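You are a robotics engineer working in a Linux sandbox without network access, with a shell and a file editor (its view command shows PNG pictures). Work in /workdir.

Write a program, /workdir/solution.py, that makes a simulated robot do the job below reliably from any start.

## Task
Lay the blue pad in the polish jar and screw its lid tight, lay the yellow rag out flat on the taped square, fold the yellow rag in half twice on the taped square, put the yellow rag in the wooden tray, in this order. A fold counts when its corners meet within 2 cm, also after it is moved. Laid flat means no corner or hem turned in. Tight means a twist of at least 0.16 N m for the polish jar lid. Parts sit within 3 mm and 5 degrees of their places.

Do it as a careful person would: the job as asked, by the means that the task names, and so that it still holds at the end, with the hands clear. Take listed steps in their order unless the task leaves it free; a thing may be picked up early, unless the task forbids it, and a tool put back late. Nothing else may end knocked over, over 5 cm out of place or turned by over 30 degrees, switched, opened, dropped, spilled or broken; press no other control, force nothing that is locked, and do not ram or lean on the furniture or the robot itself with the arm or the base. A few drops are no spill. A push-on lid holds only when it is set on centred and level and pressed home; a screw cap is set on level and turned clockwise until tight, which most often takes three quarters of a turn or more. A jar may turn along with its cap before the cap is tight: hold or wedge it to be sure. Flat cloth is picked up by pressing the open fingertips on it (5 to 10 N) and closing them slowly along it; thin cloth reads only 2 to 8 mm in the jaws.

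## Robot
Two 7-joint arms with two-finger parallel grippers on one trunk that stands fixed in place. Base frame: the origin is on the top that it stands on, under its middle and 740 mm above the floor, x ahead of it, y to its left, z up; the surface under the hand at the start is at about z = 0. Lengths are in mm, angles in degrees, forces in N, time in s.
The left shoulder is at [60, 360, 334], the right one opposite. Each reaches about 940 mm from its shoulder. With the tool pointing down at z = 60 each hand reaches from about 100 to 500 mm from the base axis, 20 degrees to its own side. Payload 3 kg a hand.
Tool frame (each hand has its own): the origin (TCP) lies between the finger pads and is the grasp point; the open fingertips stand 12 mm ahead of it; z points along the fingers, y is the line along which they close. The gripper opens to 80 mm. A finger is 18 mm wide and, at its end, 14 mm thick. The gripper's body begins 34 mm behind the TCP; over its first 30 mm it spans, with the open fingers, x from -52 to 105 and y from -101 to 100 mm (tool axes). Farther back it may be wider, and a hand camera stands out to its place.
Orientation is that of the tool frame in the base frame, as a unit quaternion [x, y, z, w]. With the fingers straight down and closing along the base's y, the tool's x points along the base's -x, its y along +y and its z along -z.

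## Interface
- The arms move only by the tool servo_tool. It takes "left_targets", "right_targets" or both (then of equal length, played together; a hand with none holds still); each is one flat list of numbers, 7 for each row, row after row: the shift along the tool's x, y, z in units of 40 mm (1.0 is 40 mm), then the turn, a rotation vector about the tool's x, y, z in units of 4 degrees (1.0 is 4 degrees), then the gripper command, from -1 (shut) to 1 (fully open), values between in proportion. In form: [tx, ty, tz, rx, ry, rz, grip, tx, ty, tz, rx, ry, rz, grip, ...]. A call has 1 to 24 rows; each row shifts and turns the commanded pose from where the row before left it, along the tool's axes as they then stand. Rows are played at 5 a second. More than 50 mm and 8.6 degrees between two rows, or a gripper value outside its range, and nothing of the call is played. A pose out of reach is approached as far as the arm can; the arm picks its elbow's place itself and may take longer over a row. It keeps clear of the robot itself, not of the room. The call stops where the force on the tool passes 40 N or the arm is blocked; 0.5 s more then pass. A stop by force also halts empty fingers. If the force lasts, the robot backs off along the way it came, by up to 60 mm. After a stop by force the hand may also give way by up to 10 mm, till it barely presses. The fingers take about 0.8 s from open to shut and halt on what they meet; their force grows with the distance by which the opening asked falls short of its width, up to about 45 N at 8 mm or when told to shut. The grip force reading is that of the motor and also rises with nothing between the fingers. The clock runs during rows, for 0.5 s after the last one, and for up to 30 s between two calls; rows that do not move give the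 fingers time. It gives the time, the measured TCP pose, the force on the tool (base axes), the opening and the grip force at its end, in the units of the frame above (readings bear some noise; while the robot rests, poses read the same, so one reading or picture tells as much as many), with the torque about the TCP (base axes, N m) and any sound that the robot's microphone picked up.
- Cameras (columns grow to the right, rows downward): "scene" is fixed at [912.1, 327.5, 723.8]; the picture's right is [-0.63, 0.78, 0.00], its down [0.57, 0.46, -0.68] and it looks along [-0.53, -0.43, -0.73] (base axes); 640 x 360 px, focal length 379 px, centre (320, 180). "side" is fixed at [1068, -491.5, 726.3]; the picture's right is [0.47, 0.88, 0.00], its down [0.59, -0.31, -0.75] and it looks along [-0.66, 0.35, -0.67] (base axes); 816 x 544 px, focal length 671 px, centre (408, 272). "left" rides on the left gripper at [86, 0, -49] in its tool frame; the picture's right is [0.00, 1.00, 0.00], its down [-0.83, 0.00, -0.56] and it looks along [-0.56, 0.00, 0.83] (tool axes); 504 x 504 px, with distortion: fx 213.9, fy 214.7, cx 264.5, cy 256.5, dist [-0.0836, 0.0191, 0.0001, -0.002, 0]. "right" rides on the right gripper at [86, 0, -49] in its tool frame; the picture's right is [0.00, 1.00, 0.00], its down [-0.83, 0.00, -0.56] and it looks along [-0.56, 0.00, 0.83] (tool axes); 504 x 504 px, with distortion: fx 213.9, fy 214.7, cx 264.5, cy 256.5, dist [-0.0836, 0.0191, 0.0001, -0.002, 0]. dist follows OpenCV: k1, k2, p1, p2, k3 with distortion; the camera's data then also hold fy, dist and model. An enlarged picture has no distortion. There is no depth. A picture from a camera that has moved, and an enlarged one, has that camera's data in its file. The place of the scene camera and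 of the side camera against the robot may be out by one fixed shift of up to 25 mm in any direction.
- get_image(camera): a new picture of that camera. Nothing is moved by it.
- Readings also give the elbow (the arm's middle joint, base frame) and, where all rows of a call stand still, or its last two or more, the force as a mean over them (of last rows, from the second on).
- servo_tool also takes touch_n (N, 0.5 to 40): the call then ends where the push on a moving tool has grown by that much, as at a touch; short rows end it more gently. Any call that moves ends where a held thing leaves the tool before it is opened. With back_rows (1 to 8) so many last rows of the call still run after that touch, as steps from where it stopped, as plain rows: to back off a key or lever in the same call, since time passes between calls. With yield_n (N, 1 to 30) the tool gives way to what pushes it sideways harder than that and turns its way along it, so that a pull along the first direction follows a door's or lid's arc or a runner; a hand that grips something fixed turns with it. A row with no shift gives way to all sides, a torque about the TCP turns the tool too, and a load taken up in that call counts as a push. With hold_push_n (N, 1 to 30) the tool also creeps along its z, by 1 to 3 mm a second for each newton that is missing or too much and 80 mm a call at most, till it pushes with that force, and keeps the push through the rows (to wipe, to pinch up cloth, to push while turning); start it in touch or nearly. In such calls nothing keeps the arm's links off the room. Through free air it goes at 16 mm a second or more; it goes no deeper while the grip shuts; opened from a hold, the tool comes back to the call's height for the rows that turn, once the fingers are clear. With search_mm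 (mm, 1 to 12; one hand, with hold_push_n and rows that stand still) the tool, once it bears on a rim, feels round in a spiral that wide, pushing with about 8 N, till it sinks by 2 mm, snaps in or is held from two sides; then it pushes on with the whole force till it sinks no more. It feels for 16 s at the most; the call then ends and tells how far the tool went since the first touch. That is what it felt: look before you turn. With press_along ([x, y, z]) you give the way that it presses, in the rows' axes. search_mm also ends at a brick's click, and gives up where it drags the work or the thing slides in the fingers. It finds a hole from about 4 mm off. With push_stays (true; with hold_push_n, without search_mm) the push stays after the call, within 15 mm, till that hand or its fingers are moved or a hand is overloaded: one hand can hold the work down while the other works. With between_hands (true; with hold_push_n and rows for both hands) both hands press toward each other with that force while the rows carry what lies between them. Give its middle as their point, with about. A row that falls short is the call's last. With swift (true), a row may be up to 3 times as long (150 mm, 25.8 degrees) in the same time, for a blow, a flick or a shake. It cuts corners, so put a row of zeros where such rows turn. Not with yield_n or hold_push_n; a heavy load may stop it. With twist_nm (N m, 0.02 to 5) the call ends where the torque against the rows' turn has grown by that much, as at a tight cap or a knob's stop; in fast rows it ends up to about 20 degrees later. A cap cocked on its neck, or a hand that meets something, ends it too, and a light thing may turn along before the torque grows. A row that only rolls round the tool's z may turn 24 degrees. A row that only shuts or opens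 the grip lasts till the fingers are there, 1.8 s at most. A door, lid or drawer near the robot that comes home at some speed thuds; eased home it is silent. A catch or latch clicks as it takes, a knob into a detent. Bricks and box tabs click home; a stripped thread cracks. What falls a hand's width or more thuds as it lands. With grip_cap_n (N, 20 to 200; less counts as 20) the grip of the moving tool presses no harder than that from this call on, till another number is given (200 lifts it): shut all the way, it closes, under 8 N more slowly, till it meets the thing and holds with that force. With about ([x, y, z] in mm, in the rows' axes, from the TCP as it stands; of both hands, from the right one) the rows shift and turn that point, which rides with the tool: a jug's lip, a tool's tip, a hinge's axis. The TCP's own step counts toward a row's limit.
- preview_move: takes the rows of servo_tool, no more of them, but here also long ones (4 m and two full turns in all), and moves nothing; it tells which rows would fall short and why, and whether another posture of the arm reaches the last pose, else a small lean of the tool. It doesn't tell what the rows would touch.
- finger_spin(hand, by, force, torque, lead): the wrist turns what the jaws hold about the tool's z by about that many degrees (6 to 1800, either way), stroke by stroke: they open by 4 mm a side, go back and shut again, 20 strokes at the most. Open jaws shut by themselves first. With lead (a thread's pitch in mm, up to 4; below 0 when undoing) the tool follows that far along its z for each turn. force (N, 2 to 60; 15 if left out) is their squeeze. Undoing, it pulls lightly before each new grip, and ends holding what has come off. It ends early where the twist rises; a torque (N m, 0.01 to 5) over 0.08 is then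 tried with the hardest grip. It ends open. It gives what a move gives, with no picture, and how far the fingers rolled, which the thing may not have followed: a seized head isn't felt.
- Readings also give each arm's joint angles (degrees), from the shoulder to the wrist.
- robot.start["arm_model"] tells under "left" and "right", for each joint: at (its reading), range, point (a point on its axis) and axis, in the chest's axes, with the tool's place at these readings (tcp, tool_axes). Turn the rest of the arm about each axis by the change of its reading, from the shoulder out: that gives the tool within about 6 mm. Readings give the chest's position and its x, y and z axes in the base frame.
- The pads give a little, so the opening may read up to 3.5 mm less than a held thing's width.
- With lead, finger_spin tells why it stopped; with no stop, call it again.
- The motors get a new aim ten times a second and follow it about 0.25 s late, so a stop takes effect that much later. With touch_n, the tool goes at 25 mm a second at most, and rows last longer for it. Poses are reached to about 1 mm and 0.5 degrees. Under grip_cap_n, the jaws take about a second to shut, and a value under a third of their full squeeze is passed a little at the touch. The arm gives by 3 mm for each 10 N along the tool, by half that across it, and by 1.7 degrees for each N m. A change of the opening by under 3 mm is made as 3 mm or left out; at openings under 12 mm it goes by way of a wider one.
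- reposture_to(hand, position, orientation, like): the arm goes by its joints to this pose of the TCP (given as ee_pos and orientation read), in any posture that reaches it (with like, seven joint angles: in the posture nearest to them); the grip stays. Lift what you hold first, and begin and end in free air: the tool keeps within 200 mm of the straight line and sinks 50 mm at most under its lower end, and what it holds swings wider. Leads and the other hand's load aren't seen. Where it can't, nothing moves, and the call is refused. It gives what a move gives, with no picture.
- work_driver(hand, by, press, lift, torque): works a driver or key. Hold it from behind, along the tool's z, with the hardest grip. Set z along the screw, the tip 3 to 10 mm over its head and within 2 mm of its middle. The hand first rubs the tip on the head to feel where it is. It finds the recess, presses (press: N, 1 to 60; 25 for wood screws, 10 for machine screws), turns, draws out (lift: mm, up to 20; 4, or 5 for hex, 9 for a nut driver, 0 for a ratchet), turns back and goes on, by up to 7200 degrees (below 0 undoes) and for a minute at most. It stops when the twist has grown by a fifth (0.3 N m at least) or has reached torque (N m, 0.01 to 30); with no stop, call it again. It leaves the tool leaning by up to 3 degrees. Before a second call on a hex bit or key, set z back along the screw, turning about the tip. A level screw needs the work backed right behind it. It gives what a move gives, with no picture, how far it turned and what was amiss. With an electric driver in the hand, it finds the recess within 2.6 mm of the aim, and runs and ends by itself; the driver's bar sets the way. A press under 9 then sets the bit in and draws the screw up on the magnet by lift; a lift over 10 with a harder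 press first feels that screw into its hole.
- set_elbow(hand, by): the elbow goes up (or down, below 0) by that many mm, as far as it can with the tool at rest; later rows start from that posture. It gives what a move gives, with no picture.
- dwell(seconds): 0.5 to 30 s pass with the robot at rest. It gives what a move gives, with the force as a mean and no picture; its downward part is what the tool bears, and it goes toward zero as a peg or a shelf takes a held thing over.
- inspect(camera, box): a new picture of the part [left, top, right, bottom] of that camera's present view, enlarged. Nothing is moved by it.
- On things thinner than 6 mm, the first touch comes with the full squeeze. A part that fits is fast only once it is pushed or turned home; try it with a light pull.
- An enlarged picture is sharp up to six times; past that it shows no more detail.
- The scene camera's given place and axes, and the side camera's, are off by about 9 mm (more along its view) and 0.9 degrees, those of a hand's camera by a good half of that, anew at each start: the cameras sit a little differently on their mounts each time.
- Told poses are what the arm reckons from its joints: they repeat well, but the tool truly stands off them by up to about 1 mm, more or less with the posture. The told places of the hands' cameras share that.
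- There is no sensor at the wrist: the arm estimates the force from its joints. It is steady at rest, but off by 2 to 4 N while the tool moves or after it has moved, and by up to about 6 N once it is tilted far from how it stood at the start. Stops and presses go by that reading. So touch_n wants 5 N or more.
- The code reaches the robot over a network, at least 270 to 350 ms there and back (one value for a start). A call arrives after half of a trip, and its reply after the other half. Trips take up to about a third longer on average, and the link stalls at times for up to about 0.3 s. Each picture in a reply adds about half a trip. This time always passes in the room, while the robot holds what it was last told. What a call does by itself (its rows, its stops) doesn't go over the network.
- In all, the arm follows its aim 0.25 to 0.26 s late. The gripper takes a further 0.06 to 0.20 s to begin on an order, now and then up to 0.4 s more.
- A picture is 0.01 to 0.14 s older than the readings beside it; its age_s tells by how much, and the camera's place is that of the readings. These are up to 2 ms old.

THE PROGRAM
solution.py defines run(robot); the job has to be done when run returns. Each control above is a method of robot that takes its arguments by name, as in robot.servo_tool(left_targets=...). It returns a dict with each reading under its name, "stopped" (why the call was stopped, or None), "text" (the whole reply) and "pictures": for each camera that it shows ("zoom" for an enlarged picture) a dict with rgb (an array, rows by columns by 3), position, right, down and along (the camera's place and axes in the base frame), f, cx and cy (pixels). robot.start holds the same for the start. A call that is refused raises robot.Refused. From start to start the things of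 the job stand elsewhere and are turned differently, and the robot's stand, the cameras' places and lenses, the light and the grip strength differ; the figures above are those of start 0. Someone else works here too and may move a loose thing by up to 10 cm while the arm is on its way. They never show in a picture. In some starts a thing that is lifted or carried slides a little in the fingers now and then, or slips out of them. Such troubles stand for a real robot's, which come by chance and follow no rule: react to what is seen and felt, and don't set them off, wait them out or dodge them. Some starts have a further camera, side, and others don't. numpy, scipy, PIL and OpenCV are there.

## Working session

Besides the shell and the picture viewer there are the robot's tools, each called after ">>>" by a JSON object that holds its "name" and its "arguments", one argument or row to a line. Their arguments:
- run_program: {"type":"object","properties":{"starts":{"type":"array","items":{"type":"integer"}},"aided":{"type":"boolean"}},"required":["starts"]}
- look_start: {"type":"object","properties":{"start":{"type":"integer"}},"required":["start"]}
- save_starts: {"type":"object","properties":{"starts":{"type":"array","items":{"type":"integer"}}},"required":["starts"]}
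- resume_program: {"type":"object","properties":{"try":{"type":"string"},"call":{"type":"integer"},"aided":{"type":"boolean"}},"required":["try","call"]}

Start 0 reads:
time: 0.0
left_ee_pos: [536.7, 170.7, 307.0]
left_orientation: [0.001, 1.0, 0.0, 0.0]
left_force: [0.0, 0.0, 0.0]
left_moment: [0.0, 0.0, 0.0]
left_width: 80.0
left_finger_force: 0.2
left_joint angles: [14.2, -4.4, 7.3, 127.5, 0.6, 56.7, 21.1]
left_elbow: [113.1, 336.0, 655.1]
right_ee_pos: [580.4, -267.9, 321.1]
right_orientation: [0.0, 1.0, 0.0, 0.0]
right_force: [0.0, 0.0, 0.0]
right_moment: [0.0, 0.0, 0.0]
right_width: 80.0
right_finger_force: 0.0
right_joint angles: [5.7, -2.6, 4.3, 123.3, 0.2, 59.3, 9.8]
right_elbow: [126.9, -346.9, 653.1]
chest position: [-0.0, -0.0, 334.1]
chest axes: [[1.0, 0.0, 0.0], [0.0, 1.0, 0.0], [0.0, 0.0, 1.0]]
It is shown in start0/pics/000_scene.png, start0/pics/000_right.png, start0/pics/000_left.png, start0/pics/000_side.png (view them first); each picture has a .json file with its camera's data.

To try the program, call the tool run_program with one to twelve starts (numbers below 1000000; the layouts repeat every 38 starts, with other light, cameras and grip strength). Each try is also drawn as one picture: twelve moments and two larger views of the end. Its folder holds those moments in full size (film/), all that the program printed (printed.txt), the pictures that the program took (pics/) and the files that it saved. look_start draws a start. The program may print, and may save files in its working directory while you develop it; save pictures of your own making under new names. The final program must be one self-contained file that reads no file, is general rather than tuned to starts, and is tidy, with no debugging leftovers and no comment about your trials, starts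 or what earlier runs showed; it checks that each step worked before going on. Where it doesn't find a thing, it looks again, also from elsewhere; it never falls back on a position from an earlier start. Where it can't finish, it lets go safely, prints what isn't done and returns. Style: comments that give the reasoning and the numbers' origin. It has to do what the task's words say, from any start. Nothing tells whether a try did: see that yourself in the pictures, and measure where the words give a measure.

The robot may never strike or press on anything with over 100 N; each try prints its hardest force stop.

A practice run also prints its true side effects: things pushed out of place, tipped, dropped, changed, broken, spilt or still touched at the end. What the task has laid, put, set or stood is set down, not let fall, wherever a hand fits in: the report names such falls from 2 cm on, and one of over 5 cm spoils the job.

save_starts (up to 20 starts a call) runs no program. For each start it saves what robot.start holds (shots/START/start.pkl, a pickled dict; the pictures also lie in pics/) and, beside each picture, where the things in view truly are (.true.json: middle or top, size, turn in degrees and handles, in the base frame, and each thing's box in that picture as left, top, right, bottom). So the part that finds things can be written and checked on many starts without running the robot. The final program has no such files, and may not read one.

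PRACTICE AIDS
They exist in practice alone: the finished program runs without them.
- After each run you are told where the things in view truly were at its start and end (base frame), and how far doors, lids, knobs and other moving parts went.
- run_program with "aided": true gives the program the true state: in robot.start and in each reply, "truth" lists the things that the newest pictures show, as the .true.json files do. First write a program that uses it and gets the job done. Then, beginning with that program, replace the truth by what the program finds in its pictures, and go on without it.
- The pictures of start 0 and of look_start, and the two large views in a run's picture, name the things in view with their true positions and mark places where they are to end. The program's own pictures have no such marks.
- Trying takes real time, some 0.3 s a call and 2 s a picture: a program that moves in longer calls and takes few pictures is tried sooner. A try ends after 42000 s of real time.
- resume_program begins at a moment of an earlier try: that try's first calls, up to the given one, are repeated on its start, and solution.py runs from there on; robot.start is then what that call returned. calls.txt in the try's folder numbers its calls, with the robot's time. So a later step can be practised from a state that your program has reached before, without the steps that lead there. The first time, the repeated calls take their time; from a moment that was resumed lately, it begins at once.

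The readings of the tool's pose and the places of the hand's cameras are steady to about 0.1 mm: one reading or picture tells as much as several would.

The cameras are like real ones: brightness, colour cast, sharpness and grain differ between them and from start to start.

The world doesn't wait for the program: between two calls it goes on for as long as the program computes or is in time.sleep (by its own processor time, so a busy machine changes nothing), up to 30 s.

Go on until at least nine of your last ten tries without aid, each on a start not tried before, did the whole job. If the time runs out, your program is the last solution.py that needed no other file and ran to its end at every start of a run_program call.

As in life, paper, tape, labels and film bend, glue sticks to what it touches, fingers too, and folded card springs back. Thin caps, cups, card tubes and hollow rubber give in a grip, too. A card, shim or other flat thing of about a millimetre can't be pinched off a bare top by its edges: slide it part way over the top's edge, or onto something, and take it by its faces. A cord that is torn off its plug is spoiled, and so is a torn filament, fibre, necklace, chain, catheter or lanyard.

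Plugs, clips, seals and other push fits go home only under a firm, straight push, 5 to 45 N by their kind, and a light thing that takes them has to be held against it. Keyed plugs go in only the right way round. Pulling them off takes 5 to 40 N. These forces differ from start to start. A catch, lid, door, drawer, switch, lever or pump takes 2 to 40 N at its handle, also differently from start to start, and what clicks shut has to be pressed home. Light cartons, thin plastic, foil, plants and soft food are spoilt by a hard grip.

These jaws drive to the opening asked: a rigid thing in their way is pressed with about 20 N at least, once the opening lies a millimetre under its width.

```bash
cd /workdir; ls -laR . | head -50; for f in start0/pics/*.json; do echo $f; cat $f; echo; done; nproc; free -g; python3 -c "import cv2, scipy, numpy; print(cv2.__version__, scipy.__version__, numpy.__version__)"; pip list 2>/dev/null
```

```text
.:
total 16
drwxr-xr-x  4 agent agent 4096 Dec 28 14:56 .
drwxr-xr-x 22 root  root  4096 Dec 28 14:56 ..
drwxr-xr-x  2 agent agent 4096 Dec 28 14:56 pics
drwxr-xr-x  3 agent agent 4096 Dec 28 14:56 start0

./pics:
total 8
drwxr-xr-x 2 agent agent 4096 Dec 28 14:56 .
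drwxr-xr-x 4 agent agent 4096 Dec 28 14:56 ..

./start0:
total 12
drwxr-xr-x 3 agent agent 4096 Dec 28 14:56 .
drwxr-xr-x 4 agent agent 4096 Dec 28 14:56 ..
drwxr-xr-x 2 agent agent 4096 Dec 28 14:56 pics

./start0/pics:
total 1652
drwxr-xr-x 2 agent agent   4096 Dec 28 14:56 .
drwxr-xr-x 3 agent agent   4096 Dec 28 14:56 ..
-rw-r--r-- 1 agent agent    270 Jan  1  1970 000_left.json
-rw-r--r-- 1 agent agent 317783 Jan  1  1970 000_left.png
-rw-r--r-- 1 agent agent    272 Jan  1  1970 000_right.json
-rw-r--r-- 1 agent agent 360190 Jan  1  1970 000_right.png
-rw-r--r-- 1 agent agent    194 Jan  1  1970 000_scene.json
-rw-r--r-- 1 agent agent 341122 Jan  1  1970 000_scene.png
-rw-r--r-- 1 agent agent    191 Jan  1  1970 000_side.json
-rw-r--r-- 1 agent agent 639865 Jan  1  1970 000_side.png
start0/pics/000_left.json
{"position": [450.8, 171.0, 356.9], "right": [-0.0013, 1.0, -0.0015], "down": [0.8258, 0.0019, 0.564], "along": [0.564, -0.0005, -0.8258], "f": 213.9, "cx": 264.5, "cy": 256.5, "fy": 214.7, "dist": [-0.0836, 0.0191, 0.0001, -0.002, 0], "model": "radial", "age_s": 0.108}
start0/pics/000_right.json
{"position": [494.1, -268.5, 370.5], "right": [-0.0024, 1.0, -0.0008], "down": [0.8264, 0.0025, 0.5631], "along": [0.5631, 0.0006, -0.8264], "f": 213.9, "cx": 264.5, "cy": 256.5, "fy": 214.7, "dist": [-0.0836, 0.0191, 0.0001, -0.002, 0], "model": "radial", "age_s": 0.141}
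start0/pics/000_scene.json
{"position": [912.1, 327.5, 723.8], "right": [-0.6279, 0.7783, 0.0], "down": [0.5704, 0.4601, -0.6804], "along": [-0.5296, -0.4272, -0.7328], "f": 378.8, "cx": 320.0, "cy": 180.0, "age_s": 0.13}
start0/pics/000_side.json
{"position": [1068.0, -491.5, 726.3], "right": [0.47, 0.8827, 0.0], "down": [0.5879, -0.313, -0.7459], "along": [-0.6584, 0.3506, -0.666], "f": 670.7, "cx": 408.0, "cy": 272.0, "age_s": 0.13}
2
               total        used        free      shared  buff/cache   available
Mem:               3           0           3           0           0           3
Swap:              0           0           0
4.12.0 1.16.1 2.3.5
```

View /workdir/start0/pics/000_scene.png

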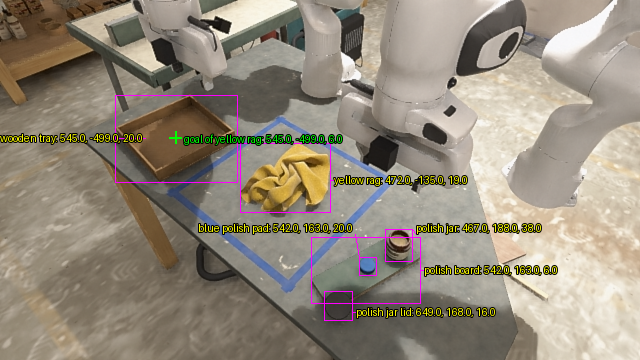

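View /workdir/start0/pics/000_side.png

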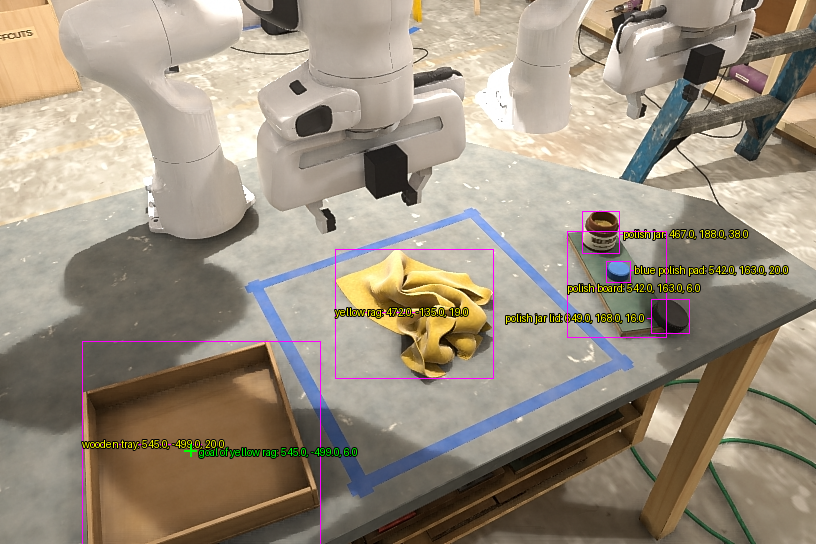

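View /workdir/start0/pics/000_left.png

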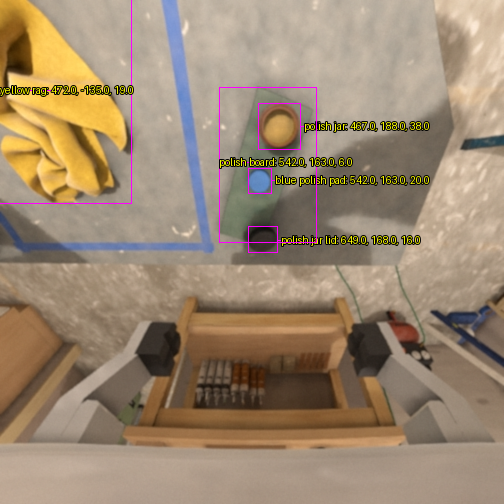

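View /workdir/start0/pics/000_right.png

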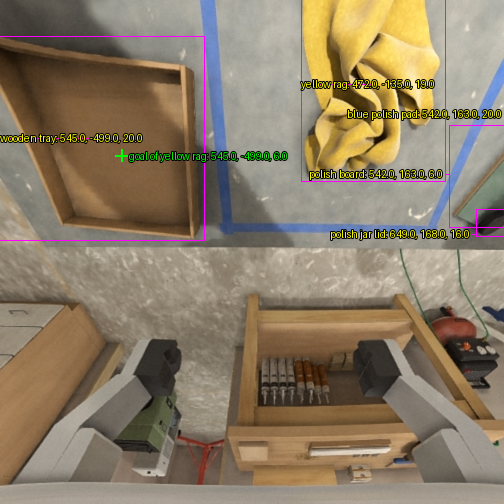

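>>> {"name": "save_starts", "arguments": {
  "starts": [0,1,2,3,4,5,6,7,8,9,10,11,12,13,14,15,16,17,18,19]
}}

```text
shots/0: start.pkl, pics/000_scene.true.json, pics/000_right.true.json, pics/000_left.true.json, pics/000_side.true.json
shots/1: start.pkl, pics/000_scene.true.json, pics/000_right.true.json, pics/000_left.true.json, pics/000_side.true.json
shots/2: start.pkl, pics/000_scene.true.json, pics/000_right.true.json, pics/000_left.true.json, pics/000_side.true.json
shots/3: start.pkl, pics/000_scene.true.json, pics/000_right.true.json, pics/000_left.true.json, pics/000_side.true.json
shots/4: start.pkl, pics/000_scene.true.json, pics/000_right.true.json, pics/000_left.true.json, pics/000_side.true.json
shots/5: start.pkl, pics/000_scene.true.json, pics/000_right.true.json, pics/000_left.true.json, pics/000_side.true.json
shots/6: start.pkl, pics/000_scene.true.json, pics/000_right.true.json, pics/000_left.true.json, pics/000_side.true.json
shots/7: start.pkl, pics/000_scene.true.json, pics/000_right.true.json, pics/000_left.true.json, pics/000_side.true.json
shots/8: start.pkl, pics/000_scene.true.json, pics/000_right.true.json, pics/000_left.true.json, pics/000_side.true.json
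shots/9: start.pkl, pics/000_scene.true.json, pics/000_right.true.json, pics/000_left.true.json, pics/000_side.true.json
shots/10: start.pkl, pics/000_scene.true.json, pics/000_right.true.json, pics/000_left.true.json, pics/000_side.true.json
shots/11: start.pkl, pics/000_scene.true.json, pics/000_right.true.json, pics/000_left.true.json, pics/000_side.true.json
shots/12: start.pkl, pics/000_scene.true.json, pics/000_right.true.json, pics/000_left.true.json, pics/000_side.true.json
shots/13: start.pkl, pics/000_scene.true.json, pics/000_right.true.json, pics/000_left.true.json, pics/000_side.true.json
shots/14: start.pkl, pics/000_scene.true.json, pics/000_right.true.json, pics/000_left.true.json, pics/000_side.true.json
shots/15: start.pkl, pics/000_scene.true.json, pics/000_right.true.json, pics/000_left.true.json, pics/000_side.true.json
shots/16: start.pkl, pics/000_scene.true.json, pics/000_right.true.json, pics/000_left.true.json, pics/000_side.true.json
shots/17: start.pkl, pics/000_scene.true.json, pics/000_right.true.json, pics/000_left.true.json, pics/000_side.true.json
shots/18: start.pkl, pics/000_scene.true.json, pics/000_right.true.json, pics/000_left.true.json, pics/000_side.true.json
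shots/19: start.pkl, pics/000_scene.true.json, pics/000_right.true.json, pics/000_left.true.json, pics/000_side.true.json
```

```bash
cd /workdir; ls -R shots/0; cat shots/0/pics/000_scene.true.json; echo; python3 -c "
import pickle
d=pickle.load(open('shots/0/start.pkl','rb'))
for k,v in d.items():
    if k=='pictures':
        for c,p in v.items(): print(c,{a:(b.shape if a=='rgb' else b) for a,b in p.items()})
    else: print(k,repr(v))
"; pip list; which gcc g++ cc; python3 --version
```

```text
shots/0:
pics
start.pkl

shots/0/pics:
000_left.json
000_left.png
000_left.true.json
000_right.json
000_right.png
000_right.true.json
000_scene.json
000_scene.png
000_scene.true.json
000_side.json
000_side.png
000_side.true.json
{"time_s": 0.0, "things": [{"name": "polish jar", "centre": [467.0, 188.0, 38.0], "size": [52.0, 52.0, 51.0], "yaw": 161.0, "tilt": 0, "foot_top_z": [12.0, 63.0], "box": [385, 229, 412, 261]}, {"name": "blue polish pad", "centre": [542.0, 163.0, 20.0], "size": [34.0, 33.0, 16.0], "yaw": 161.0, "tilt": 0, "foot_top_z": [12.0, 28.0], "box": [359, 257, 376, 275]}, {"name": "polish jar lid", "centre": [649.0, 168.0, 16.0], "size": [54.0, 54.0, 14.0], "yaw": 90.0, "tilt": 20, "foot_top_z": [-4.0, 36.0], "box": [324, 291, 352, 320]}, {"name": "yellow rag", "centre": [472.0, -135.0, 19.0], "corners": [[549.0, -74.0, 19.0], [348.0, -94.0, 1.0], [334.0, -226.0, 2.0], [575.0, -198.0, 15.0]], "top_z": 62.0, "own_corners": [[579.0, -167.0, 1.0], [546.0, -86.0, 1.0], [496.0, -42.0, 24.0], [334.0, -226.0, 2.0]], "lies_open": 0.29, "box": [240, 143, 330, 212]}, {"name": "taped square", "top": [480.0, -140.0, 0.0], "size": [416.0, 408.0], "yaw": 90.0}, {"name": "wooden tray", "top": [545.0, -499.0, 6.0], "size": [224.0, 224.0], "yaw": 83.0}, {"name": "polish board",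 "centre": [542.0, 163.0, 6.0], "size": [230.0, 80.0, 12.0], "yaw": 161.0, "tilt": 0, "foot_top_z": [0.0, 12.0], "box": [311, 237, 420, 303]}, {"name": "wooden tray", "centre": [545.0, -499.0, 20.0], "size": [240.0, 240.0, 40.0], "yaw": 83.0, "tilt": 0, "foot_top_z": [0.0, 40.0], "box": [115, 95, 237, 182]}]}
stopped None
text 'time: 0.0\nleft_ee_pos: [536.7, 170.7, 307.0]\nleft_orientation: [0.001, 1.0, 0.0, 0.0]\nleft_force: [0.0, 0.0, 0.0]\nleft_moment: [0.0, 0.0, 0.0]\nleft_width: 80.0\nleft_finger_force: 0.2\nleft_joint angles: [14.2, -4.4, 7.3, 127.5, 0.6, 56.7, 21.1]\nleft_elbow: [113.1, 336.0, 655.1]\nright_ee_pos: [580.4, -267.9, 321.1]\nright_orientation: [0.0, 1.0, 0.0, 0.0]\nright_force: [0.0, 0.0, 0.0]\nright_moment: [0.0, 0.0, 0.0]\nright_width: 80.0\nright_finger_force: 0.0\nright_joint angles: [5.7, -2.6, 4.3, 123.3, 0.2, 59.3, 9.8]\nright_elbow: [126.9, -346.9, 653.1]\nchest position: [-0.0, -0.0, 334.1]\nchest axes: [[1.0, 0.0, 0.0], [0.0, 1.0, 0.0], [0.0, 0.0, 1.0]]'
time 0.0
left_ee_pos [536.7, 170.7, 307.0]
left_orientation [0.001, 1.0, 0.0, 0.0]
left_force [0.0, 0.0, 0.0]
left_moment [0.0, 0.0, 0.0]
left_width 80.0
left_finger_force 0.2
left_joint angles [14.2, -4.4, 7.3, 127.5, 0.6, 56.7, 21.1]
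left_elbow [113.1, 336.0, 655.1]
right_ee_pos [580.4, -267.9, 321.1]
right_orientation [0.0, 1.0, 0.0, 0.0]
right_force [0.0, 0.0, 0.0]
right_moment [0.0, 0.0, 0.0]
right_width 80.0
right_finger_force 0.0
right_joint angles [5.7, -2.6, 4.3, 123.3, 0.2, 59.3, 9.8]
right_elbow [126.9, -346.9, 653.1]
chest position [-0.0, -0.0, 334.1]
chest axes [[1.0, 0.0, 0.0], [0.0, 1.0, 0.0], [0.0, 0.0, 1.0]]
scene {'position': array([912.1, 327.5, 723.8]), 'right': array([-0.6279,  0.7783,  0.    ]), 'down': array([ 0.5704,  0.4601, -0.6804]), 'along': array([-0.5296, -0.4272, -0.7328]), 'f': 378.8, 'cx': 320.0, 'cy': 180.0, 'age_s': 0.13, 'rgb': (360, 640, 3)}
right {'position': array([ 494.1, -268.5,  370.5]), 'right': array([-2.4e-03,  1.0e+00, -8.0e-04]), 'down': array([0.8264, 0.0025, 0.5631]), 'along': array([ 5.631e-01,  6.000e-04, -8.264e-01]), 'f': 213.9, 'cx': 264.5, 'cy': 256.5, 'fy': 214.7, 'dist': array([-0.0836,  0.0191,  0.0001, -0.002 ,  0.    ]), 'model': 'radial', 'age_s': 0.141, 'rgb': (504, 504, 3)}
left {'position': array([450.8, 171. , 356.9]), 'right': array([-0.0013,  1.    , -0.0015]), 'down': array([0.8258, 0.0019, 0.564 ]), 'along': array([ 5.640e-01, -5.000e-04, -8.258e-01]), 'f': 213.9, 'cx': 264.5, 'cy': 256.5, 'fy': 214.7, 'dist': array([-0.0836,  0.0191,  0.0001, -0.002 ,  0.    ]), 'model': 'radial', 'age_s': 0.108, 'rgb': (504, 504, 3)}
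side {'position': array([1068. , -491.5,  726.3]), 'right': array([0.47  , 0.8827, 0.    ]), 'down': array([ 0.5879, -0.313 , -0.7459]), 'along': array([-0.6584,  0.3506, -0.666 ]), 'f': 670.7, 'cx': 408.0, 'cy': 272.0, 'age_s': 0.13, 'rgb': (544, 816, 3)}
arm_model {'left': {'at': [14.23, -4.35, 7.31, 127.54, 0.64, 56.74, 21.11], 'range': [[-164.0, 164.0], [-99.0, 99.0], [-164.0, 164.0], [6.0, 174.0], [-164.0, 164.0], [-33.0, 179.0], [-209.0, 119.0]], 'point': [[60.0, 360.0, 0.0], [60.0, 360.0, 0.0], [36.7, 365.9, 315.1], [113.3, 335.7, 321.3], [454.6, 202.5, 180.0], [454.6, 202.5, 180.0], [536.8, 170.7, 73.0]], 'axis': [[0.0, 0.0, -1.0], [0.2459, 0.9693, 0.0], [0.0736, -0.0187, -0.9971], [0.3668, 0.9302, 0.0097], [-0.7801, 0.302, 0.5479], [0.3612, 0.9325, 0.0003], [-0.0008, 0.0, 1.0]], 'slides': [False, False, False, False, False, False, False], 'tcp': [536.9, 170.7, -27.0], 'tool_axes': [[-1.0, 0.0011, -0.0008], [0.0011, 1.0, 0.0], [0.0008, 0.0, -1.0]]}, 'right': {'at': [5.68, -2.56, 4.31, 123.27, 0.23, 59.28, 9.85], 'range': [[-164.0, 164.0], [-99.0, 99.0], [-164.0, 164.0], [6.0, 174.0], [-164.0, 164.0], [-33.0, 179.0], [-209.0, 119.0]], 'point': [[60.0, -360.0, 0.0], [60.0, -360.0, 0.0], [46.0, -361.4, 315.7], [127.1, -347.1, 319.4], [493.8, -282.9, 194.2], [493.8, -282.9, 194.2], [580.5, -267.9, 87.2]], 'axis': [[0.0, 0.0, 1.0], [-0.099, 0.9951, 0.0], [-0.0445, -0.0044, 0.999], [-0.1734, 0.9848, -0.0034], [0.847, 0.1474, -0.5108], [-0.1714, 0.9852, 0.0001], [0.0, 0.0001, -1.0]], 'slides': [False, False, False, False, False, False, False], 'tcp': [580.5, -267.8, -12.8], 'tool_axes': [[-1.0, -0.0004, 0.0], [-0.0004, 1.0, 0.0001], [0.0, 0.0001, -1.0]]}}
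Python 3.13.15bash: pip: command not found
which: no gcc in (/usr/local/sbin:/usr/local/bin:/usr/sbin:/usr/bin:/sbin:/bin)
which: no g++ in (/usr/local/sbin:/usr/local/bin:/usr/sbin:/usr/bin:/sbin:/bin)
which: no cc in (/usr/local/sbin:/usr/local/bin:/usr/sbin:/usr/bin:/sbin:/bin)
```

>>> {"name": "save_starts", "arguments": {
  "starts": [20,21,22,23,24,25,26,27,28,29,30,31,32,33,34,35,36,37]
}}

```text
shots/20: start.pkl, pics/000_scene.true.json, pics/000_right.true.json, pics/000_left.true.json, pics/000_side.true.json
shots/21: start.pkl, pics/000_scene.true.json, pics/000_right.true.json, pics/000_left.true.json, pics/000_side.true.json
shots/22: start.pkl, pics/000_scene.true.json, pics/000_right.true.json, pics/000_left.true.json, pics/000_side.true.json
shots/23: start.pkl, pics/000_scene.true.json, pics/000_right.true.json, pics/000_left.true.json, pics/000_side.true.json
shots/24: start.pkl, pics/000_scene.true.json, pics/000_right.true.json, pics/000_left.true.json, pics/000_side.true.json
shots/25: start.pkl, pics/000_scene.true.json, pics/000_right.true.json, pics/000_left.true.json, pics/000_side.true.json
shots/26: start.pkl, pics/000_scene.true.json, pics/000_right.true.json, pics/000_left.true.json, pics/000_side.true.json
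shots/27: start.pkl, pics/000_scene.true.json, pics/000_right.true.json, pics/000_left.true.json, pics/000_side.true.json
shots/28: start.pkl, pics/000_scene.true.json, pics/000_right.true.json, pics/000_left.true.json, pics/000_side.true.json
shots/29: start.pkl, pics/000_scene.true.json, pics/000_right.true.json, pics/000_left.true.json, pics/000_side.true.json
shots/30: start.pkl, pics/000_scene.true.json, pics/000_right.true.json, pics/000_left.true.json, pics/000_side.true.json
shots/31: start.pkl, pics/000_scene.true.json, pics/000_right.true.json, pics/000_left.true.json, pics/000_side.true.json
shots/32: start.pkl, pics/000_scene.true.json, pics/000_right.true.json, pics/000_left.true.json, pics/000_side.true.json
shots/33: start.pkl, pics/000_scene.true.json, pics/000_right.true.json, pics/000_left.true.json, pics/000_side.true.json
shots/34: start.pkl, pics/000_scene.true.json, pics/000_right.true.json, pics/000_left.true.json, pics/000_side.true.json
shots/35: start.pkl, pics/000_scene.true.json, pics/000_right.true.json, pics/000_left.true.json, pics/000_side.true.json
shots/36: start.pkl, pics/000_scene.true.json, pics/000_right.true.json, pics/000_left.true.json, pics/000_side.true.json
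shots/37: start.pkl, pics/000_scene.true.json, pics/000_right.true.json, pics/000_left.true.json, pics/000_side.true.json
```

```bash
cd /workdir; python3 -c "help('modules')" 2>/dev/null | head -80; cat > summ.py <<'E'
import json,pickle,glob,os,numpy as np
for s in sorted(int(x) for x in os.listdir('shots')):
    d=pickle.load(open(f'shots/{s}/start.pkl','rb'))
    T={}
    for f in glob.glob(f'shots/{s}/pics/*.true.json'):
        for t in json.load(open(f))['things']:
            T[t['name']+('_top' if 'top' in t else '')]=t
    def g(n): 
        t=T.get(n)
        if not t: return n+' None'
        return f"{[int(x) for x in t.get('centre',t.get('top'))]} {[int(x) for x in t.get('size',[])]} y{t.get('yaw')} t{t.get('tilt','')}"
    print(s,list(d['pictures']), 'L',d['left_ee_pos'],'R',d['right_ee_pos'],d['chest position'])
    for n in T: 
        if n=='yellow rag': print('    rag',T[n]['centre'],T[n]['lies_open'],T[n]['top_z'],T[n]['own_corners'])
        elif n!='wooden tray_top': print('   ',n,g(n))
E
python3 summ.py | head -150
```

```text
Please wait a moment while I gather a list of all available modules...

OpenGL              _stat               fcntl               readline
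PIL                 _statistics         filecmp             reprlib
__future__          _string             fileinput           resource
__hello__           _strptime           fnmatch             rlcompleter
__phello__          _struct             fractions           robot_link
_abc                _suggestions        fsspec              runpy
_aix_support        _symtable           ftplib              sched
_android_support    _sysconfig          functools           scipy
_apple_support      _sysconfigdata__linux_x86_64-linux-gnu gc                  secrets
_ast                _testbuffer         genericpath         select
_asyncio            _testcapi           getopt              selectors
_bisect             _testclinic         getpass             shelve
_blake2             _testclinic_limited gettext             shlex
_bz2                _testexternalinspection glfw                shutil
_codecs             _testimportmultiple glob                signal
_codecs_cn          _testinternalcapi   graphlib            site
_codecs_hk          _testlimitedcapi    grp                 smtplib
_codecs_iso2022     _testmultiphase     gzip                socket
_codecs_jp          _testsinglephase    hashlib             socketserver
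_codecs_kr          _thread             heapq               sqlite3
_codecs_tw          _threading_local    hmac                sre_compile
_collections        _tokenize           html                sre_constants
_collections_abc    _tracemalloc        http                sre_parse
_colorize           _typing             idlelib             ssl
_compat_pickle      _uuid               imaplib             stat
_compression        _warnings           importlib           statistics
_contextvars        _weakref            importlib_resources string
_csv                _weakrefset         inspect             stringprep
_ctypes             _xxtestfuzz         io                  struct
_ctypes_test        _zoneinfo           ipaddress           subprocess
_curses             abc                 itertools           symtable
_curses_panel       absl                json                sys
_datetime           antigravity         keyword             sysconfig
_dbm                argparse            linecache           syslog
_decimal            array               locale              tabnanny
_elementtree        ast                 logging             tarfile
_functools          asyncio             lzma                tempfile
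_gdbm               atexit              mailbox             termios
_hashlib            base64              marshal             test
_heapq              bdb                 math                textwrap
_imp                binascii            mimetypes           this
_interpchannels     bisect              mmap                threading
_interpqueues       builtins            modulefinder        time
_interpreters       bz2                 mujoco              timeit
_io                 cProfile            multiprocessing     tkinter
_ios_support        calendar            netrc               token
_json               cmath               ntpath              tokenize
_locale             cmd                 nturl2path          tomllib
_lsprof             code                numbers             trace
_lzma               codecs              numpy               traceback
_markupbase         codeop              opcode              tracemalloc
_md5                collections         operator            tty
_multibytecodec     colorsys            optparse            turtle
_multiprocessing    compileall          os                  turtledemo
_opcode             concurrent          pathlib             types
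_opcode_metadata    configparser        pdb                 typing
_operator           contextlib          pickle              typing_extensions
_osx_support        contextvars         pickletools         unicodedata
_pickle             copy                pkgutil             unittest
_posixshmem         copyreg             platform            urllib
_posixsubprocess    csv                 plistlib            uuid
_py_abc             ctypes              poplib              venv
_pydatetime         curses              posix               warnings
_pydecimal          cv2                 posixpath           wave
_pyio               dataclasses         pprint              weakref
_pylong             datetime            profile             webbrowser
_pyrepl             dbm                 pstats              wsgiref
_queue              decimal             pty                 xml
_random             difflib             pwd                 xmlrpc
_sha1               dis                 py_compile          xxlimited
_sha2               doctest             pyclbr              xxlimited_35
_sha3               email               pydoc               xxsubtype
_signal             encodings           pydoc_data          zipapp
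_sitebuiltins       ensurepip           pyexpat             zipfile
_socket             enum                queue               zipimport
_sqlite3            errno               quopri              zipp
_sre                etils               random              zlib
0 ['scene', 'right', 'left', 'side'] L [536.7, 170.7, 307.0] R [580.4, -267.9, 321.1] [-0.0, -0.0, 334.1]
    polish jar [467, 188, 38] [52, 52, 51] y161.0 t0
    blue polish pad [542, 163, 20] [34, 33, 16] y161.0 t0
    polish jar lid [649, 168, 16] [54, 54, 14] y90.0 t20
    rag [472.0, -135.0, 19.0] 0.29 62.0 [[579.0, -167.0, 1.0], [546.0, -86.0, 1.0], [496.0, -42.0, 24.0], [334.0, -226.0, 2.0]]
    taped square_top [480, -140, 0] [416, 408] y90.0 t
    polish board [542, 163, 6] [230, 80, 12] y161.0 t0
    wooden tray [545, -499, 20] [240, 240, 40] y83.0 t0
1 ['scene', 'right', 'left', 'side'] L [499.9, 135.8, 355.5] R [588.5, -274.5, 265.0] [0.1, -0.1, 334.0]
    polish jar [427, 193, 38] [52, 52, 51] y164.0 t0
    blue polish pad [635, 179, 15] [34, 33, 16] y50.0 t31
    polish jar lid [605, 108, 15] [54, 54, 14] y114.0 t18
    rag [472.0, -135.0, 19.0] 0.29 62.0 [[579.0, -167.0, 1.0], [546.0, -86.0, 1.0], [496.0, -42.0, 24.0], [334.0, -226.0, 2.0]]
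    taped square_top [480, -140, 0] [416, 408] y90.0 t
    polish board [504, 171, 6] [230, 80, 12] y164.0 t0
    wooden tray [479, -508, 20] [240, 240, 40] y102.0 t0
2 ['scene', 'right', 'left', 'side'] L [553.2, 108.5, 291.7] R [463.4, -312.6, 335.0] [0.0, -0.1, 334.0]
    polish jar [461, 175, 38] [52, 52, 51] y174.0 t0
    blue polish pad [541, 166, 20] [34, 33, 16] y174.0 t0
    polish jar lid [622, 178, 19] [54, 54, 14] y-51.0 t0
    rag [472.0, -135.0, 19.0] 0.29 62.0 [[579.0, -167.0, 1.0], [546.0, -86.0, 1.0], [496.0, -42.0, 24.0], [334.0, -226.0, 2.0]]
    taped square_top [480, -140, 0] [416, 408] y90.0 t
    polish board [541, 166, 6] [230, 80, 12] y174.0 t0
    wooden tray [473, -491, 20] [240, 240, 40] y90.0 t0
3 ['scene', 'right', 'left', 'side'] L [577.6, 147.6, 328.1] R [483.6, -274.5, 357.2] [-0.2, 0.1, 333.9]
    polish jar [451, 167, 38] [52, 52, 51] y174.0 t0
    blue polish pad [530, 159, 20] [34, 33, 16] y174.0 t0
    polish jar lid [632, 188, 16] [54, 54, 14] y-35.0 t20
    rag [472.0, -135.0, 19.0] 0.29 62.0 [[579.0, -167.0, 1.0], [546.0, -86.0, 1.0], [496.0, -42.0, 24.0], [334.0, -226.0, 2.0]]
    taped square_top [480, -140, 0] [416, 408] y90.0 t
    polish board [530, 159, 6] [230, 80, 12] y174.0 t0
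    wooden tray [524, -503, 20] [240, 240, 40] y92.0 t0
4 ['scene', 'right', 'left', 'side'] L [585.1, 227.3, 301.1] R [518.2, -258.8, 314.7] [0.0, 0.0, 334.1]
    polish jar [424, 187, 38] [52, 52, 51] y173.0 t0
    blue polish pad [504, 177, 20] [34, 33, 16] y173.0 t0
    polish jar lid [605, 199, 17] [54, 54, 14] y-16.0 t23
    rag [472.0, -135.0, 19.0] 0.29 62.0 [[579.0, -167.0, 1.0], [546.0, -86.0, 1.0], [496.0, -42.0, 24.0], [334.0, -226.0, 2.0]]
    taped square_top [480, -140, 0] [416, 408] y90.0 t
    polish board [504, 177, 6] [230, 80, 12] y173.0 t0
    wooden tray [534, -507, 20] [240, 240, 40] y85.0 t0
5 ['scene', 'right', 'left', 'side'] L [653.9, 199.0, 270.1] R [587.5, -275.0, 367.1] [0.1, 0.1, 333.9]
    polish jar [460, 180, 38] [52, 52, 51] y164.0 t0
    blue polish pad [537, 157, 20] [34, 33, 16] y164.0 t0
    polish jar lid [650, 158, 15] [54, 54, 14] y-65.0 t19
    rag [472.0, -135.0, 19.0] 0.29 62.0 [[579.0, -167.0, 1.0], [546.0, -86.0, 1.0], [496.0, -42.0, 24.0], [334.0, -226.0, 2.0]]
    taped square_top [480, -140, 0] [416, 408] y90.0 t
    polish board [537, 157, 6] [230, 80, 12] y164.0 t0
    wooden tray [474, -490, 20] [240, 240, 40] y93.0 t0
6 ['scene', 'right', 'left', 'side'] L [538.9, 199.3, 324.5] R [525.9, -354.8, 325.7] [0.1, -0.0, 334.0]
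    polish jar [465, 148, 38] [52, 52, 51] y-163.0 t0
    blue polish pad [541, 171, 20] [34, 33, 16] y-163.0 t0
    polish jar lid [646, 196, 19] [54, 54, 14] y62.0 t0
    rag [472.0, -135.0, 19.0] 0.29 62.0 [[579.0, -167.0, 1.0], [546.0, -86.0, 1.0], [496.0, -42.0, 24.0], [334.0, -226.0, 2.0]]
    taped square_top [480, -140, 0] [416, 408] y90.0 t
    polish board [541, 171, 6] [230, 80, 12] y-163.0 t0
    wooden tray [526, -499, 20] [240, 240, 40] y98.0 t0
7 ['scene', 'right', 'left', 'side'] L [611.4, 217.2, 305.4] R [580.2, -261.0, 300.0] [0.1, -0.2, 334.1]
    polish jar [433, 179, 38] [52, 52, 51] y180.0 t0
    blue polish pad [513, 178, 20] [34, 33, 16] y180.0 t0
    polish jar lid [633, 178, 18] [54, 54, 14] y-163.0 t24
    rag [472.0, -135.0, 19.0] 0.29 62.0 [[579.0, -167.0, 1.0], [546.0, -86.0, 1.0], [496.0, -42.0, 24.0], [334.0, -226.0, 2.0]]
    taped square_top [480, -140, 0] [416, 408] y90.0 t
    polish board [513, 178, 6] [230, 80, 12] y180.0 t0
    wooden tray [570, -493, 20] [240, 240, 40] y87.0 t0
8 ['scene', 'right', 'left', 'side'] L [610.3, 131.0, 349.3] R [469.3, -258.9, 308.3] [-0.0, -0.1, 333.9]
    polish jar [427, 191, 38] [52, 52, 51] y173.0 t0
    blue polish pad [506, 181, 20] [34, 33, 16] y173.0 t0
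    polish jar lid [618, 124, 14] [54, 54, 14] y142.0 t15
    rag [472.0, -135.0, 19.0] 0.29 62.0 [[579.0, -167.0, 1.0], [546.0, -86.0, 1.0], [496.0, -42.0, 24.0], [334.0, -226.0, 2.0]]
    taped square_top [480, -140, 0] [416, 408] y90.0 t
    polish board [506, 181, 6] [230, 80, 12] y173.0 t0
    wooden tray [561, -490, 20] [240, 240, 40] y86.0 t0
9 ['scene', 'right', 'left', 'side'] L [544.0, 72.8, 294.9] R [529.9, -379.4, 358.7] [0.0, 0.0, 333.9]
    polish jar [483, 136, 38] [52, 52, 51] y166.0 t0
    blue polish pad [561, 116, 20] [34, 33, 16] y166.0 t0
    polish jar lid [617, 62, 19] [54, 54, 14] y-118.0 t0
    rag [472.0, -185.0, 19.0] 0.29 62.0 [[579.0, -217.0, 1.0], [546.0, -136.0, 1.0], [496.0, -92.0, 24.0], [334.0, -276.0, 2.0]]
    taped square_top [480, -190, 0] [416, 408] y90.0 t
    polish board [561, 116, 6] [230, 80, 12] y166.0 t0
    wooden tray [489, -533, 20] [240, 240, 40] y89.0 t0
10 ['scene', 'right', 'left', 'side'] L [530.5, 178.4, 274.1] R [495.1, -264.3, 281.8] [0.1, -0.0, 334.0]
    polish jar [503, 168, 38] [52, 52, 51] y-175.0 t0
    blue polish pad [583, 175, 20] [34, 33, 16] y-175.0 t0
    polish jar lid [662, 182, 19] [54, 54, 14] y-175.0 t0
    rag [472.0, -135.0, 19.0] 0.29 62.0 [[579.0, -167.0, 1.0], [546.0, -86.0, 1.0], [496.0, -42.0, 24.0], [334.0, -226.0, 2.0]]
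    taped square_top [480, -140, 0] [416, 408] y90.0 t
    polish board [583, 175, 6] [230, 80, 12] y-175.0 t0
    wooden tray [567, -492, 20] [240, 240, 40] y91.0 t0
11 ['scene', 'right', 'left', 'side'] L [676.1, 126.1, 281.4] R [457.1, -270.2, 348.5] [0.1, -0.2, 334.0]
    polish jar [447, 170, 38] [52, 52, 51] y173.0 t0
    blue polish pad [527, 161, 20] [34, 33, 16] y173.0 t0
    polish jar lid [599, 118, 19] [54, 54, 14] y31.0 t0
    rag [422.0, -135.0, 19.0] 0.29 62.0 [[529.0, -167.0, 1.0], [496.0, -86.0, 1.0], [446.0, -42.0, 24.0], [284.0, -226.0, 2.0]]
    taped square_top [430, -140, 0] [416, 408] y90.0 t
    polish board [527, 161, 6] [230, 80, 12] y173.0 t0
    wooden tray [515, -494, 20] [240, 240, 40] y86.0 t0
12 ['scene', 'right', 'left', 'side'] L [560.7, 171.3, 276.7] R [472.7, -293.3, 353.1] [0.0, -0.2, 334.0]
    polish jar [427, 194, 38] [52, 52, 51] y166.0 t0
    blue polish pad [505, 175, 20] [34, 33, 16] y166.0 t0
    polish jar lid [603, 127, 17] [54, 54, 14] y-44.0 t23
    rag [422.0, -135.0, 19.0] 0.29 62.0 [[529.0, -167.0, 1.0], [496.0, -86.0, 1.0], [446.0, -42.0, 24.0], [284.0, -226.0, 2.0]]
    taped square_top [430, -140, 0] [416, 408] y90.0 t
    polish board [505, 175, 6] [230, 80, 12] y166.0 t0
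    wooden tray [465, -496, 20] [240, 240, 40] y97.0 t0
13 ['scene', 'right', 'left', 'side'] L [575.2, 131.4, 312.6] R [506.0, -335.3, 369.4] [0.2, -0.2, 333.9]
    polish jar [629, 94, 33] [52, 52, 51] y82.0 t21
    blue polish pad [534, 183, 20] [34, 33, 16] y163.0 t0
    polish jar lid [662, 181, 14] [54, 54, 14] y-101.0 t16
    rag [472.0, -135.0, 19.0] 0.29 62.0 [[579.0, -167.0, 1.0], [546.0, -86.0, 1.0], [496.0, -42.0, 24.0], [334.0, -226.0, 2.0]]
    taped square_top [480, -140, 0] [416, 408] y90.0 t
    polish board [534, 183, 6] [230, 80, 12] y163.0 t0
    wooden tray [498, -505, 20] [240, 240, 40] y80.0 t0
14 ['scene', 'right', 'left', 'side'] L [519.3, 208.6, 270.6] R [519.4, -323.3, 322.8] [0.1, 0.1, 333.9]
    polish jar [446, 176, 38] [52, 52, 51] y172.0 t0
    blue polish pad [526, 166, 20] [34, 33, 16] y172.0 t0
    polish jar lid [610, 171, 19] [54, 54, 14] y82.0 t0
    rag [472.0, -135.0, 19.0] 0.29 62.0 [[579.0, -167.0, 1.0], [546.0, -86.0, 1.0], [496.0, -42.0, 24.0], [334.0, -226.0, 2.0]]
    taped square_top [480, -140, 0] [416, 408] y90.0 t
    polish board [526, 166, 6] [230, 80, 12] y172.0 t0
    wooden tray [477, -493, 20] [240, 240, 40] y93.0 t0
15 ['scene', 'right', 'left', 'side'] L [653.1, 210.6, 349.7] R [490.0, -271.7, 283.0] [-0.2, -0.0, 333.9]
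    polish jar [438, 193, 38] [52, 52, 51] y178.0 t0
    blue polish pad [518, 190, 20] [34, 33, 16] y178.0 t0
    polish jar lid [641, 180, 16] [54, 54, 14] y121.0 t21
    rag [472.0, -135.0, 19.0] 0.29 62.0 [[579.0, -167.0, 1.0], [546.0, -86.0, 1.0], [496.0, -42.0, 24.0], [334.0, -226.0, 2.0]]
    taped square_top [480, -140, 0] [416, 408] y90.0 t
    wooden tray [556, -505, 20] [240, 240, 40] y103.0 t0
    polish board [518, 190, 6] [230, 80, 12] y178.0 t0
16 ['scene', 'right', 'left', 'side'] L [630.6, 125.9, 266.6] R [422.8, -296.9, 348.5] [0.0, -0.0, 334.0]
    polish jar [477, 158, 38] [52, 52, 51] y176.0 t0
    blue polish pad [635, 120, 20] [34, 33, 16] y175.0 t0
    polish jar lid [662, 192, 15] [54, 54, 14] y-144.0 t18
    rag [472.0, -135.0, 19.0] 0.29 62.0 [[579.0, -167.0, 1.0], [546.0, -86.0, 1.0], [496.0, -42.0, 24.0], [334.0, -226.0, 2.0]]
    taped square_top [480, -140, 0] [416, 408] y90.0 t
    polish board [557, 153, 6] [230, 80, 12] y176.0 t0
    wooden tray [498, -504, 20] [240, 240, 40] y96.0 t0
17 ['scene', 'right', 'left', 'side'] L [528.7, 207.2, 320.3] R [491.0, -341.6, 343.2] [-0.0, -0.0, 334.1]
    polish jar [470, 143, 38] [52, 52, 51] y-164.0 t0
    blue polish pad [547, 165, 20] [34, 33, 16] y-164.0 t0
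    polish jar lid [624, 187, 19] [54, 54, 14] y-164.0 t0
    rag [472.0, -135.0, 19.0] 0.29 62.0 [[579.0, -167.0, 1.0], [546.0, -86.0, 1.0], [496.0, -42.0, 24.0], [334.0, -226.0, 2.0]]
    taped square_top [480, -140, 0] [416, 408] y90.0 t
    polish board [547, 165, 6] [230, 80, 12] y-164.0 t0
    wooden tray [581, -489, 20] [240, 240, 40] y90.0 t0
18 ['scene', 'right', 'left', 'side'] L [642.2, 180.7, 331.1] R [552.6, -289.7, 278.4] [0.1, 0.0, 334.0]
    polish jar [482, 151, 38] [52, 52, 51] y178.0 t0
    blue polish pad [562, 148, 20] [34, 33, 16] y178.0 t0
    polish jar lid [651, 192, 17] [54, 54, 14] y150.0 t22
    rag [472.0, -135.0, 19.0] 0.29 62.0 [[579.0, -167.0, 1.0], [546.0, -86.0, 1.0], [496.0, -42.0, 24.0], [334.0, -226.0, 2.0]]
    taped square_top [480, -140, 0] [416, 408] y90.0 t
```

```bash
cd /workdir; python3 summ.py | tail -n +145 | grep -v "chest" | sed 's/\[52, 52, 51\]//; s/\[34, 33, 16\]//; s/\[54, 54, 14\]//; s/\[230, 80, 12\]//; s/\[240, 240, 40\]//' | awk '/^[0-9]/{printf "\n%s %s %s %s %s |",$1,$2,$3,$4,$5; next} /rag/{printf " rag %s %s %s|",$2,$3,$5; next} {$1=$1; printf " %s |",$0}' | sed 's/polish //g'
cat > mont.py <<'E'
import sys,cv2,numpy as np
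def mont(files,cols,out,scale=1.0,labels=None):
    ims=[cv2.imread(f) if isinstance(f,str) else f for f in files]
    ims=[cv2.resize(i,None,fx=scale,fy=scale,interpolation=cv2.INTER_AREA if scale<1 else cv2.INTER_CUBIC) for i in ims]
    h=max(i.shape[0] for i in ims); w=max(i.shape[1] for i in ims)
    rows=(len(ims)+cols-1)//cols
    M=np.zeros((rows*h,cols*w,3),np.uint8)
    for k,i in enumerate(ims):
        r,c=divmod(k,cols); M[r*h:r*h+i.shape[0],c*w:c*w+i.shape[1]]=i
        t=labels[k] if labels else (files[k].split('/')[-1][:-4] if isinstance(files[k],str) else str(k))
        cv2.putText(M,t,(c*w+3,r*h+14),0,0.5,(0,0,0),3);cv2.putText(M,t,(c*w+3,r*h+14),0,0.5,(255,255,255),1)
    cv2.imwrite(out,M)
if __name__=='__main__':
    mont(sys.argv[4:],int(sys.argv[2]),sys.argv[1],float(sys.argv[3]))
E
python3 -c "
from mont import mont
mont([f'shots/{s}/pics/000_scene.png' for s in range(1,17)],4,'pics/m1.png',0.7,[str(s) for s in range(1,17)])
mont([f'shots/{s}/pics/000_left.png' for s in range(1,21)],5,'pics/m2.png',0.7,[str(s) for s in range(1,21)])
"
```

```text
18 ['scene', 'right', 'left', 'side'] | jar [482, 151, 38] y178.0 t0 | blue pad [562, 148, 20] y178.0 t0 | jar lid [651, 192, 17] y150.0 t22 | rag [472.0, -135.0, 0.29| taped square_top [480, -140, 0] [416, 408] y90.0 t | board [562, 148, 6] y178.0 t0 | wooden tray [570, -506, 20] y91.0 t0 |
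19 ['scene', 'right', 'left', 'side'] | jar [482, 174, 38] y176.0 t0 | blue pad [562, 169, 20] y176.0 t0 | jar lid [662, 123, 15] y-66.0 t19 | rag [472.0, -135.0, 0.29| taped square_top [480, -140, 0] [416, 408] y90.0 t | board [562, 169, 6] y176.0 t0 | wooden tray [505, -503, 20] y90.0 t0 |
20 ['scene', 'right', 'left', 'side'] | jar [425, 186, 38] y171.0 t0 | blue pad [504, 174, 20] y171.0 t0 | jar lid [625, 175, 16] y-86.0 t21 | rag [472.0, -135.0, 0.29| taped square_top [480, -140, 0] [416, 408] y90.0 t | board [504, 174, 6] y171.0 t0 | wooden tray [559, -497, 20] y87.0 t0 |
21 ['scene', 'right', 'left', 'side'] | jar [443, 187, 38] y170.0 t0 | blue pad [522, 172, 20] y170.0 t0 | jar lid [641, 181, 15] y-36.0 t18 | rag [472.0, -135.0, 0.29| taped square_top [480, -140, 0] [416, 408] y90.0 t | board [522, 172, 6] y170.0 t0 | wooden tray [536, -491, 20] y87.0 t0 |
22 ['scene', 'right', 'left', 'side'] | jar [458, 165, 38] y178.0 t0 | blue pad [538, 161, 20] y178.0 t0 | jar lid [608, 135, 19] y91.0 t0 | rag [472.0, -135.0, 0.29| taped square_top [480, -140, 0] [416, 408] y90.0 t | board [538, 161, 6] y178.0 t0 | wooden tray [516, -505, 20] y77.0 t0 |
23 ['scene', 'right', 'left', 'side'] | jar [458, 177, 38] y175.0 t0 | blue pad [538, 170, 20] y175.0 t0 | jar lid [641, 178, 19] y-153.0 t0 | rag [472.0, -135.0, 0.29| taped square_top [480, -140, 0] [416, 408] y90.0 t | board [538, 170, 6] y175.0 t0 | wooden tray [545, -497, 20] y93.0 t0 |
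24 ['scene', 'right', 'left', 'side'] | jar [444, 184, 38] y170.0 t0 | blue pad [523, 170, 20] y170.0 t0 | jar lid [629, 195, 15] y2.0 t19 | rag [472.0, -135.0, 0.29| taped square_top [480, -140, 0] [416, 408] y90.0 t | board [523, 170, 6] y170.0 t0 | wooden tray [526, -500, 20] y94.0 t0 |
25 ['scene', 'right', 'left', 'side'] | jar [471, 166, 38] y176.0 t0 | blue pad [550, 160, 20] y176.0 t0 | jar lid [648, 122, 17] y-93.0 t23 | rag [472.0, -135.0, 0.29| taped square_top [480, -140, 0] [416, 408] y90.0 t | board [550, 160, 6] y176.0 t0 | wooden tray [554, -508, 20] y81.0 t0 |
26 ['scene', 'right', 'left', 'side'] | jar [460, 150, 38] y-180.0 t0 | blue pad [606, 103, 17] y-132.0 t37 | jar lid [646, 195, 15] y137.0 t17 | rag [472.0, -135.0, 0.29| taped square_top [480, -140, 0] [416, 408] y90.0 t | board [540, 150, 6] y-180.0 t0 | wooden tray [504, -506, 20] y93.0 t0 |
27 ['scene', 'right', 'left', 'side'] | jar [482, 161, 38] y176.0 t0 | blue pad [562, 156, 20] y176.0 t0 | jar lid [663, 136, 19] y6.0 t0 | rag [472.0, -135.0, 0.29| taped square_top [480, -140, 0] [416, 408] y90.0 t | board [562, 156, 6] y176.0 t0 | wooden tray [511, -491, 20] y85.0 t0 |
28 ['scene', 'right', 'left', 'side'] | jar [453, 180, 38] y166.0 t0 | blue pad [531, 161, 20] y166.0 t0 | jar lid [629, 163, 19] y28.0 t0 | rag [472.0, -135.0, 0.29| taped square_top [480, -140, 0] [416, 408] y90.0 t | board [531, 161, 6] y166.0 t0 | wooden tray [518, -503, 20] y93.0 t0 |
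29 ['scene', 'right', 'left', 'side'] | jar [435, 179, 38] y170.0 t0 | blue pad [514, 164, 20] y170.0 t0 | jar lid [619, 161, 19] y27.0 t0 | rag [472.0, -135.0, 0.29| taped square_top [480, -140, 0] [416, 408] y90.0 t | board [514, 164, 6] y170.0 t0 | wooden tray [528, -496, 20] y86.0 t0 |
30 ['scene', 'right', 'left', 'side'] | jar [448, 160, 38] y175.0 t0 | blue pad [528, 153, 20] y175.0 t0 | jar lid [609, 125, 19] y-164.0 t0 | rag [472.0, -135.0, 0.29| taped square_top [480, -140, 0] [416, 408] y90.0 t | wooden tray [521, -495, 20] y87.0 t0 | board [528, 153, 6] y175.0 t0 |
31 ['scene', 'right', 'left', 'side'] | jar [462, 161, 38] y178.0 t0 | blue pad [542, 159, 20] y178.0 t0 | jar lid [655, 151, 19] y-165.0 t0 | rag [472.0, -135.0, 0.29| taped square_top [480, -140, 0] [416, 408] y90.0 t | board [542, 159, 6] y178.0 t0 | wooden tray [496, -509, 20] y97.0 t0 |
32 ['scene', 'right', 'left', 'side'] | jar [495, 133, 38] y177.0 t0 | blue pad [575, 128, 20] y177.0 t0 | jar lid [652, 77, 17] y-32.0 t22 | rag [472.0, -185.0, 0.29| taped square_top [480, -190, 0] [416, 408] y90.0 t | board [575, 128, 6] y177.0 t0 | wooden tray [515, -547, 20] y83.0 t0 |
33 ['scene', 'right', 'left', 'side'] | jar [455, 160, 38] y174.0 t0 | blue pad [535, 152, 20] y174.0 t0 | jar lid [610, 159, 19] y120.0 t0 | rag [422.0, -135.0, 0.29| taped square_top [430, -140, 0] [416, 408] y90.0 t | wooden tray [482, -485, 20] y88.0 t0 | board [535, 152, 6] y174.0 t0 |
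34 ['scene', 'right', 'left', 'side'] | jar [465, 153, 38] y-179.0 t0 | blue pad [641, 123, 20] y-37.0 t0 | jar lid [662, 200, 14] y50.0 t15 | rag [472.0, -135.0, 0.29| taped square_top [480, -140, 0] [416, 408] y90.0 t | board [545, 155, 6] y-179.0 t0 | wooden tray [560, -496, 20] y83.0 t0 |
35 ['scene', 'right', 'left', 'side'] | jar [468, 154, 38] y175.0 t0 | blue pad [548, 147, 20] y175.0 t0 | jar lid [652, 112, 17] y-39.0 t22 | rag [472.0, -135.0, 0.29| taped square_top [480, -140, 0] [416, 408] y90.0 t | board [548, 147, 6] y175.0 t0 | wooden tray [497, -493, 20] y85.0 t0 |
36 ['scene', 'right', 'left', 'side'] | jar [444, 168, 38] y173.0 t0 | blue pad [523, 158, 20] y173.0 t0 | jar lid [644, 131, 17] y31.0 t22 | rag [472.0, -135.0, 0.29| taped square_top [480, -140, 0] [416, 408] y90.0 t | board [523, 158, 6] y173.0 t0 | wooden tray [468, -499, 20] y88.0 t0 |
37 ['scene', 'right', 'left', 'side'] | jar [485, 113, 38] y177.0 t0 | blue pad [565, 108, 20] y177.0 t0 | jar lid [665, 104, 19] y39.0 t0 | rag [472.0, -185.0, 0.29| taped square_top [480, -190, 0] [416, 408] y90.0 t | board [565, 108, 6] y177.0 t0 | wooden tray [467, -553, 20] y85.0 t0 |
```

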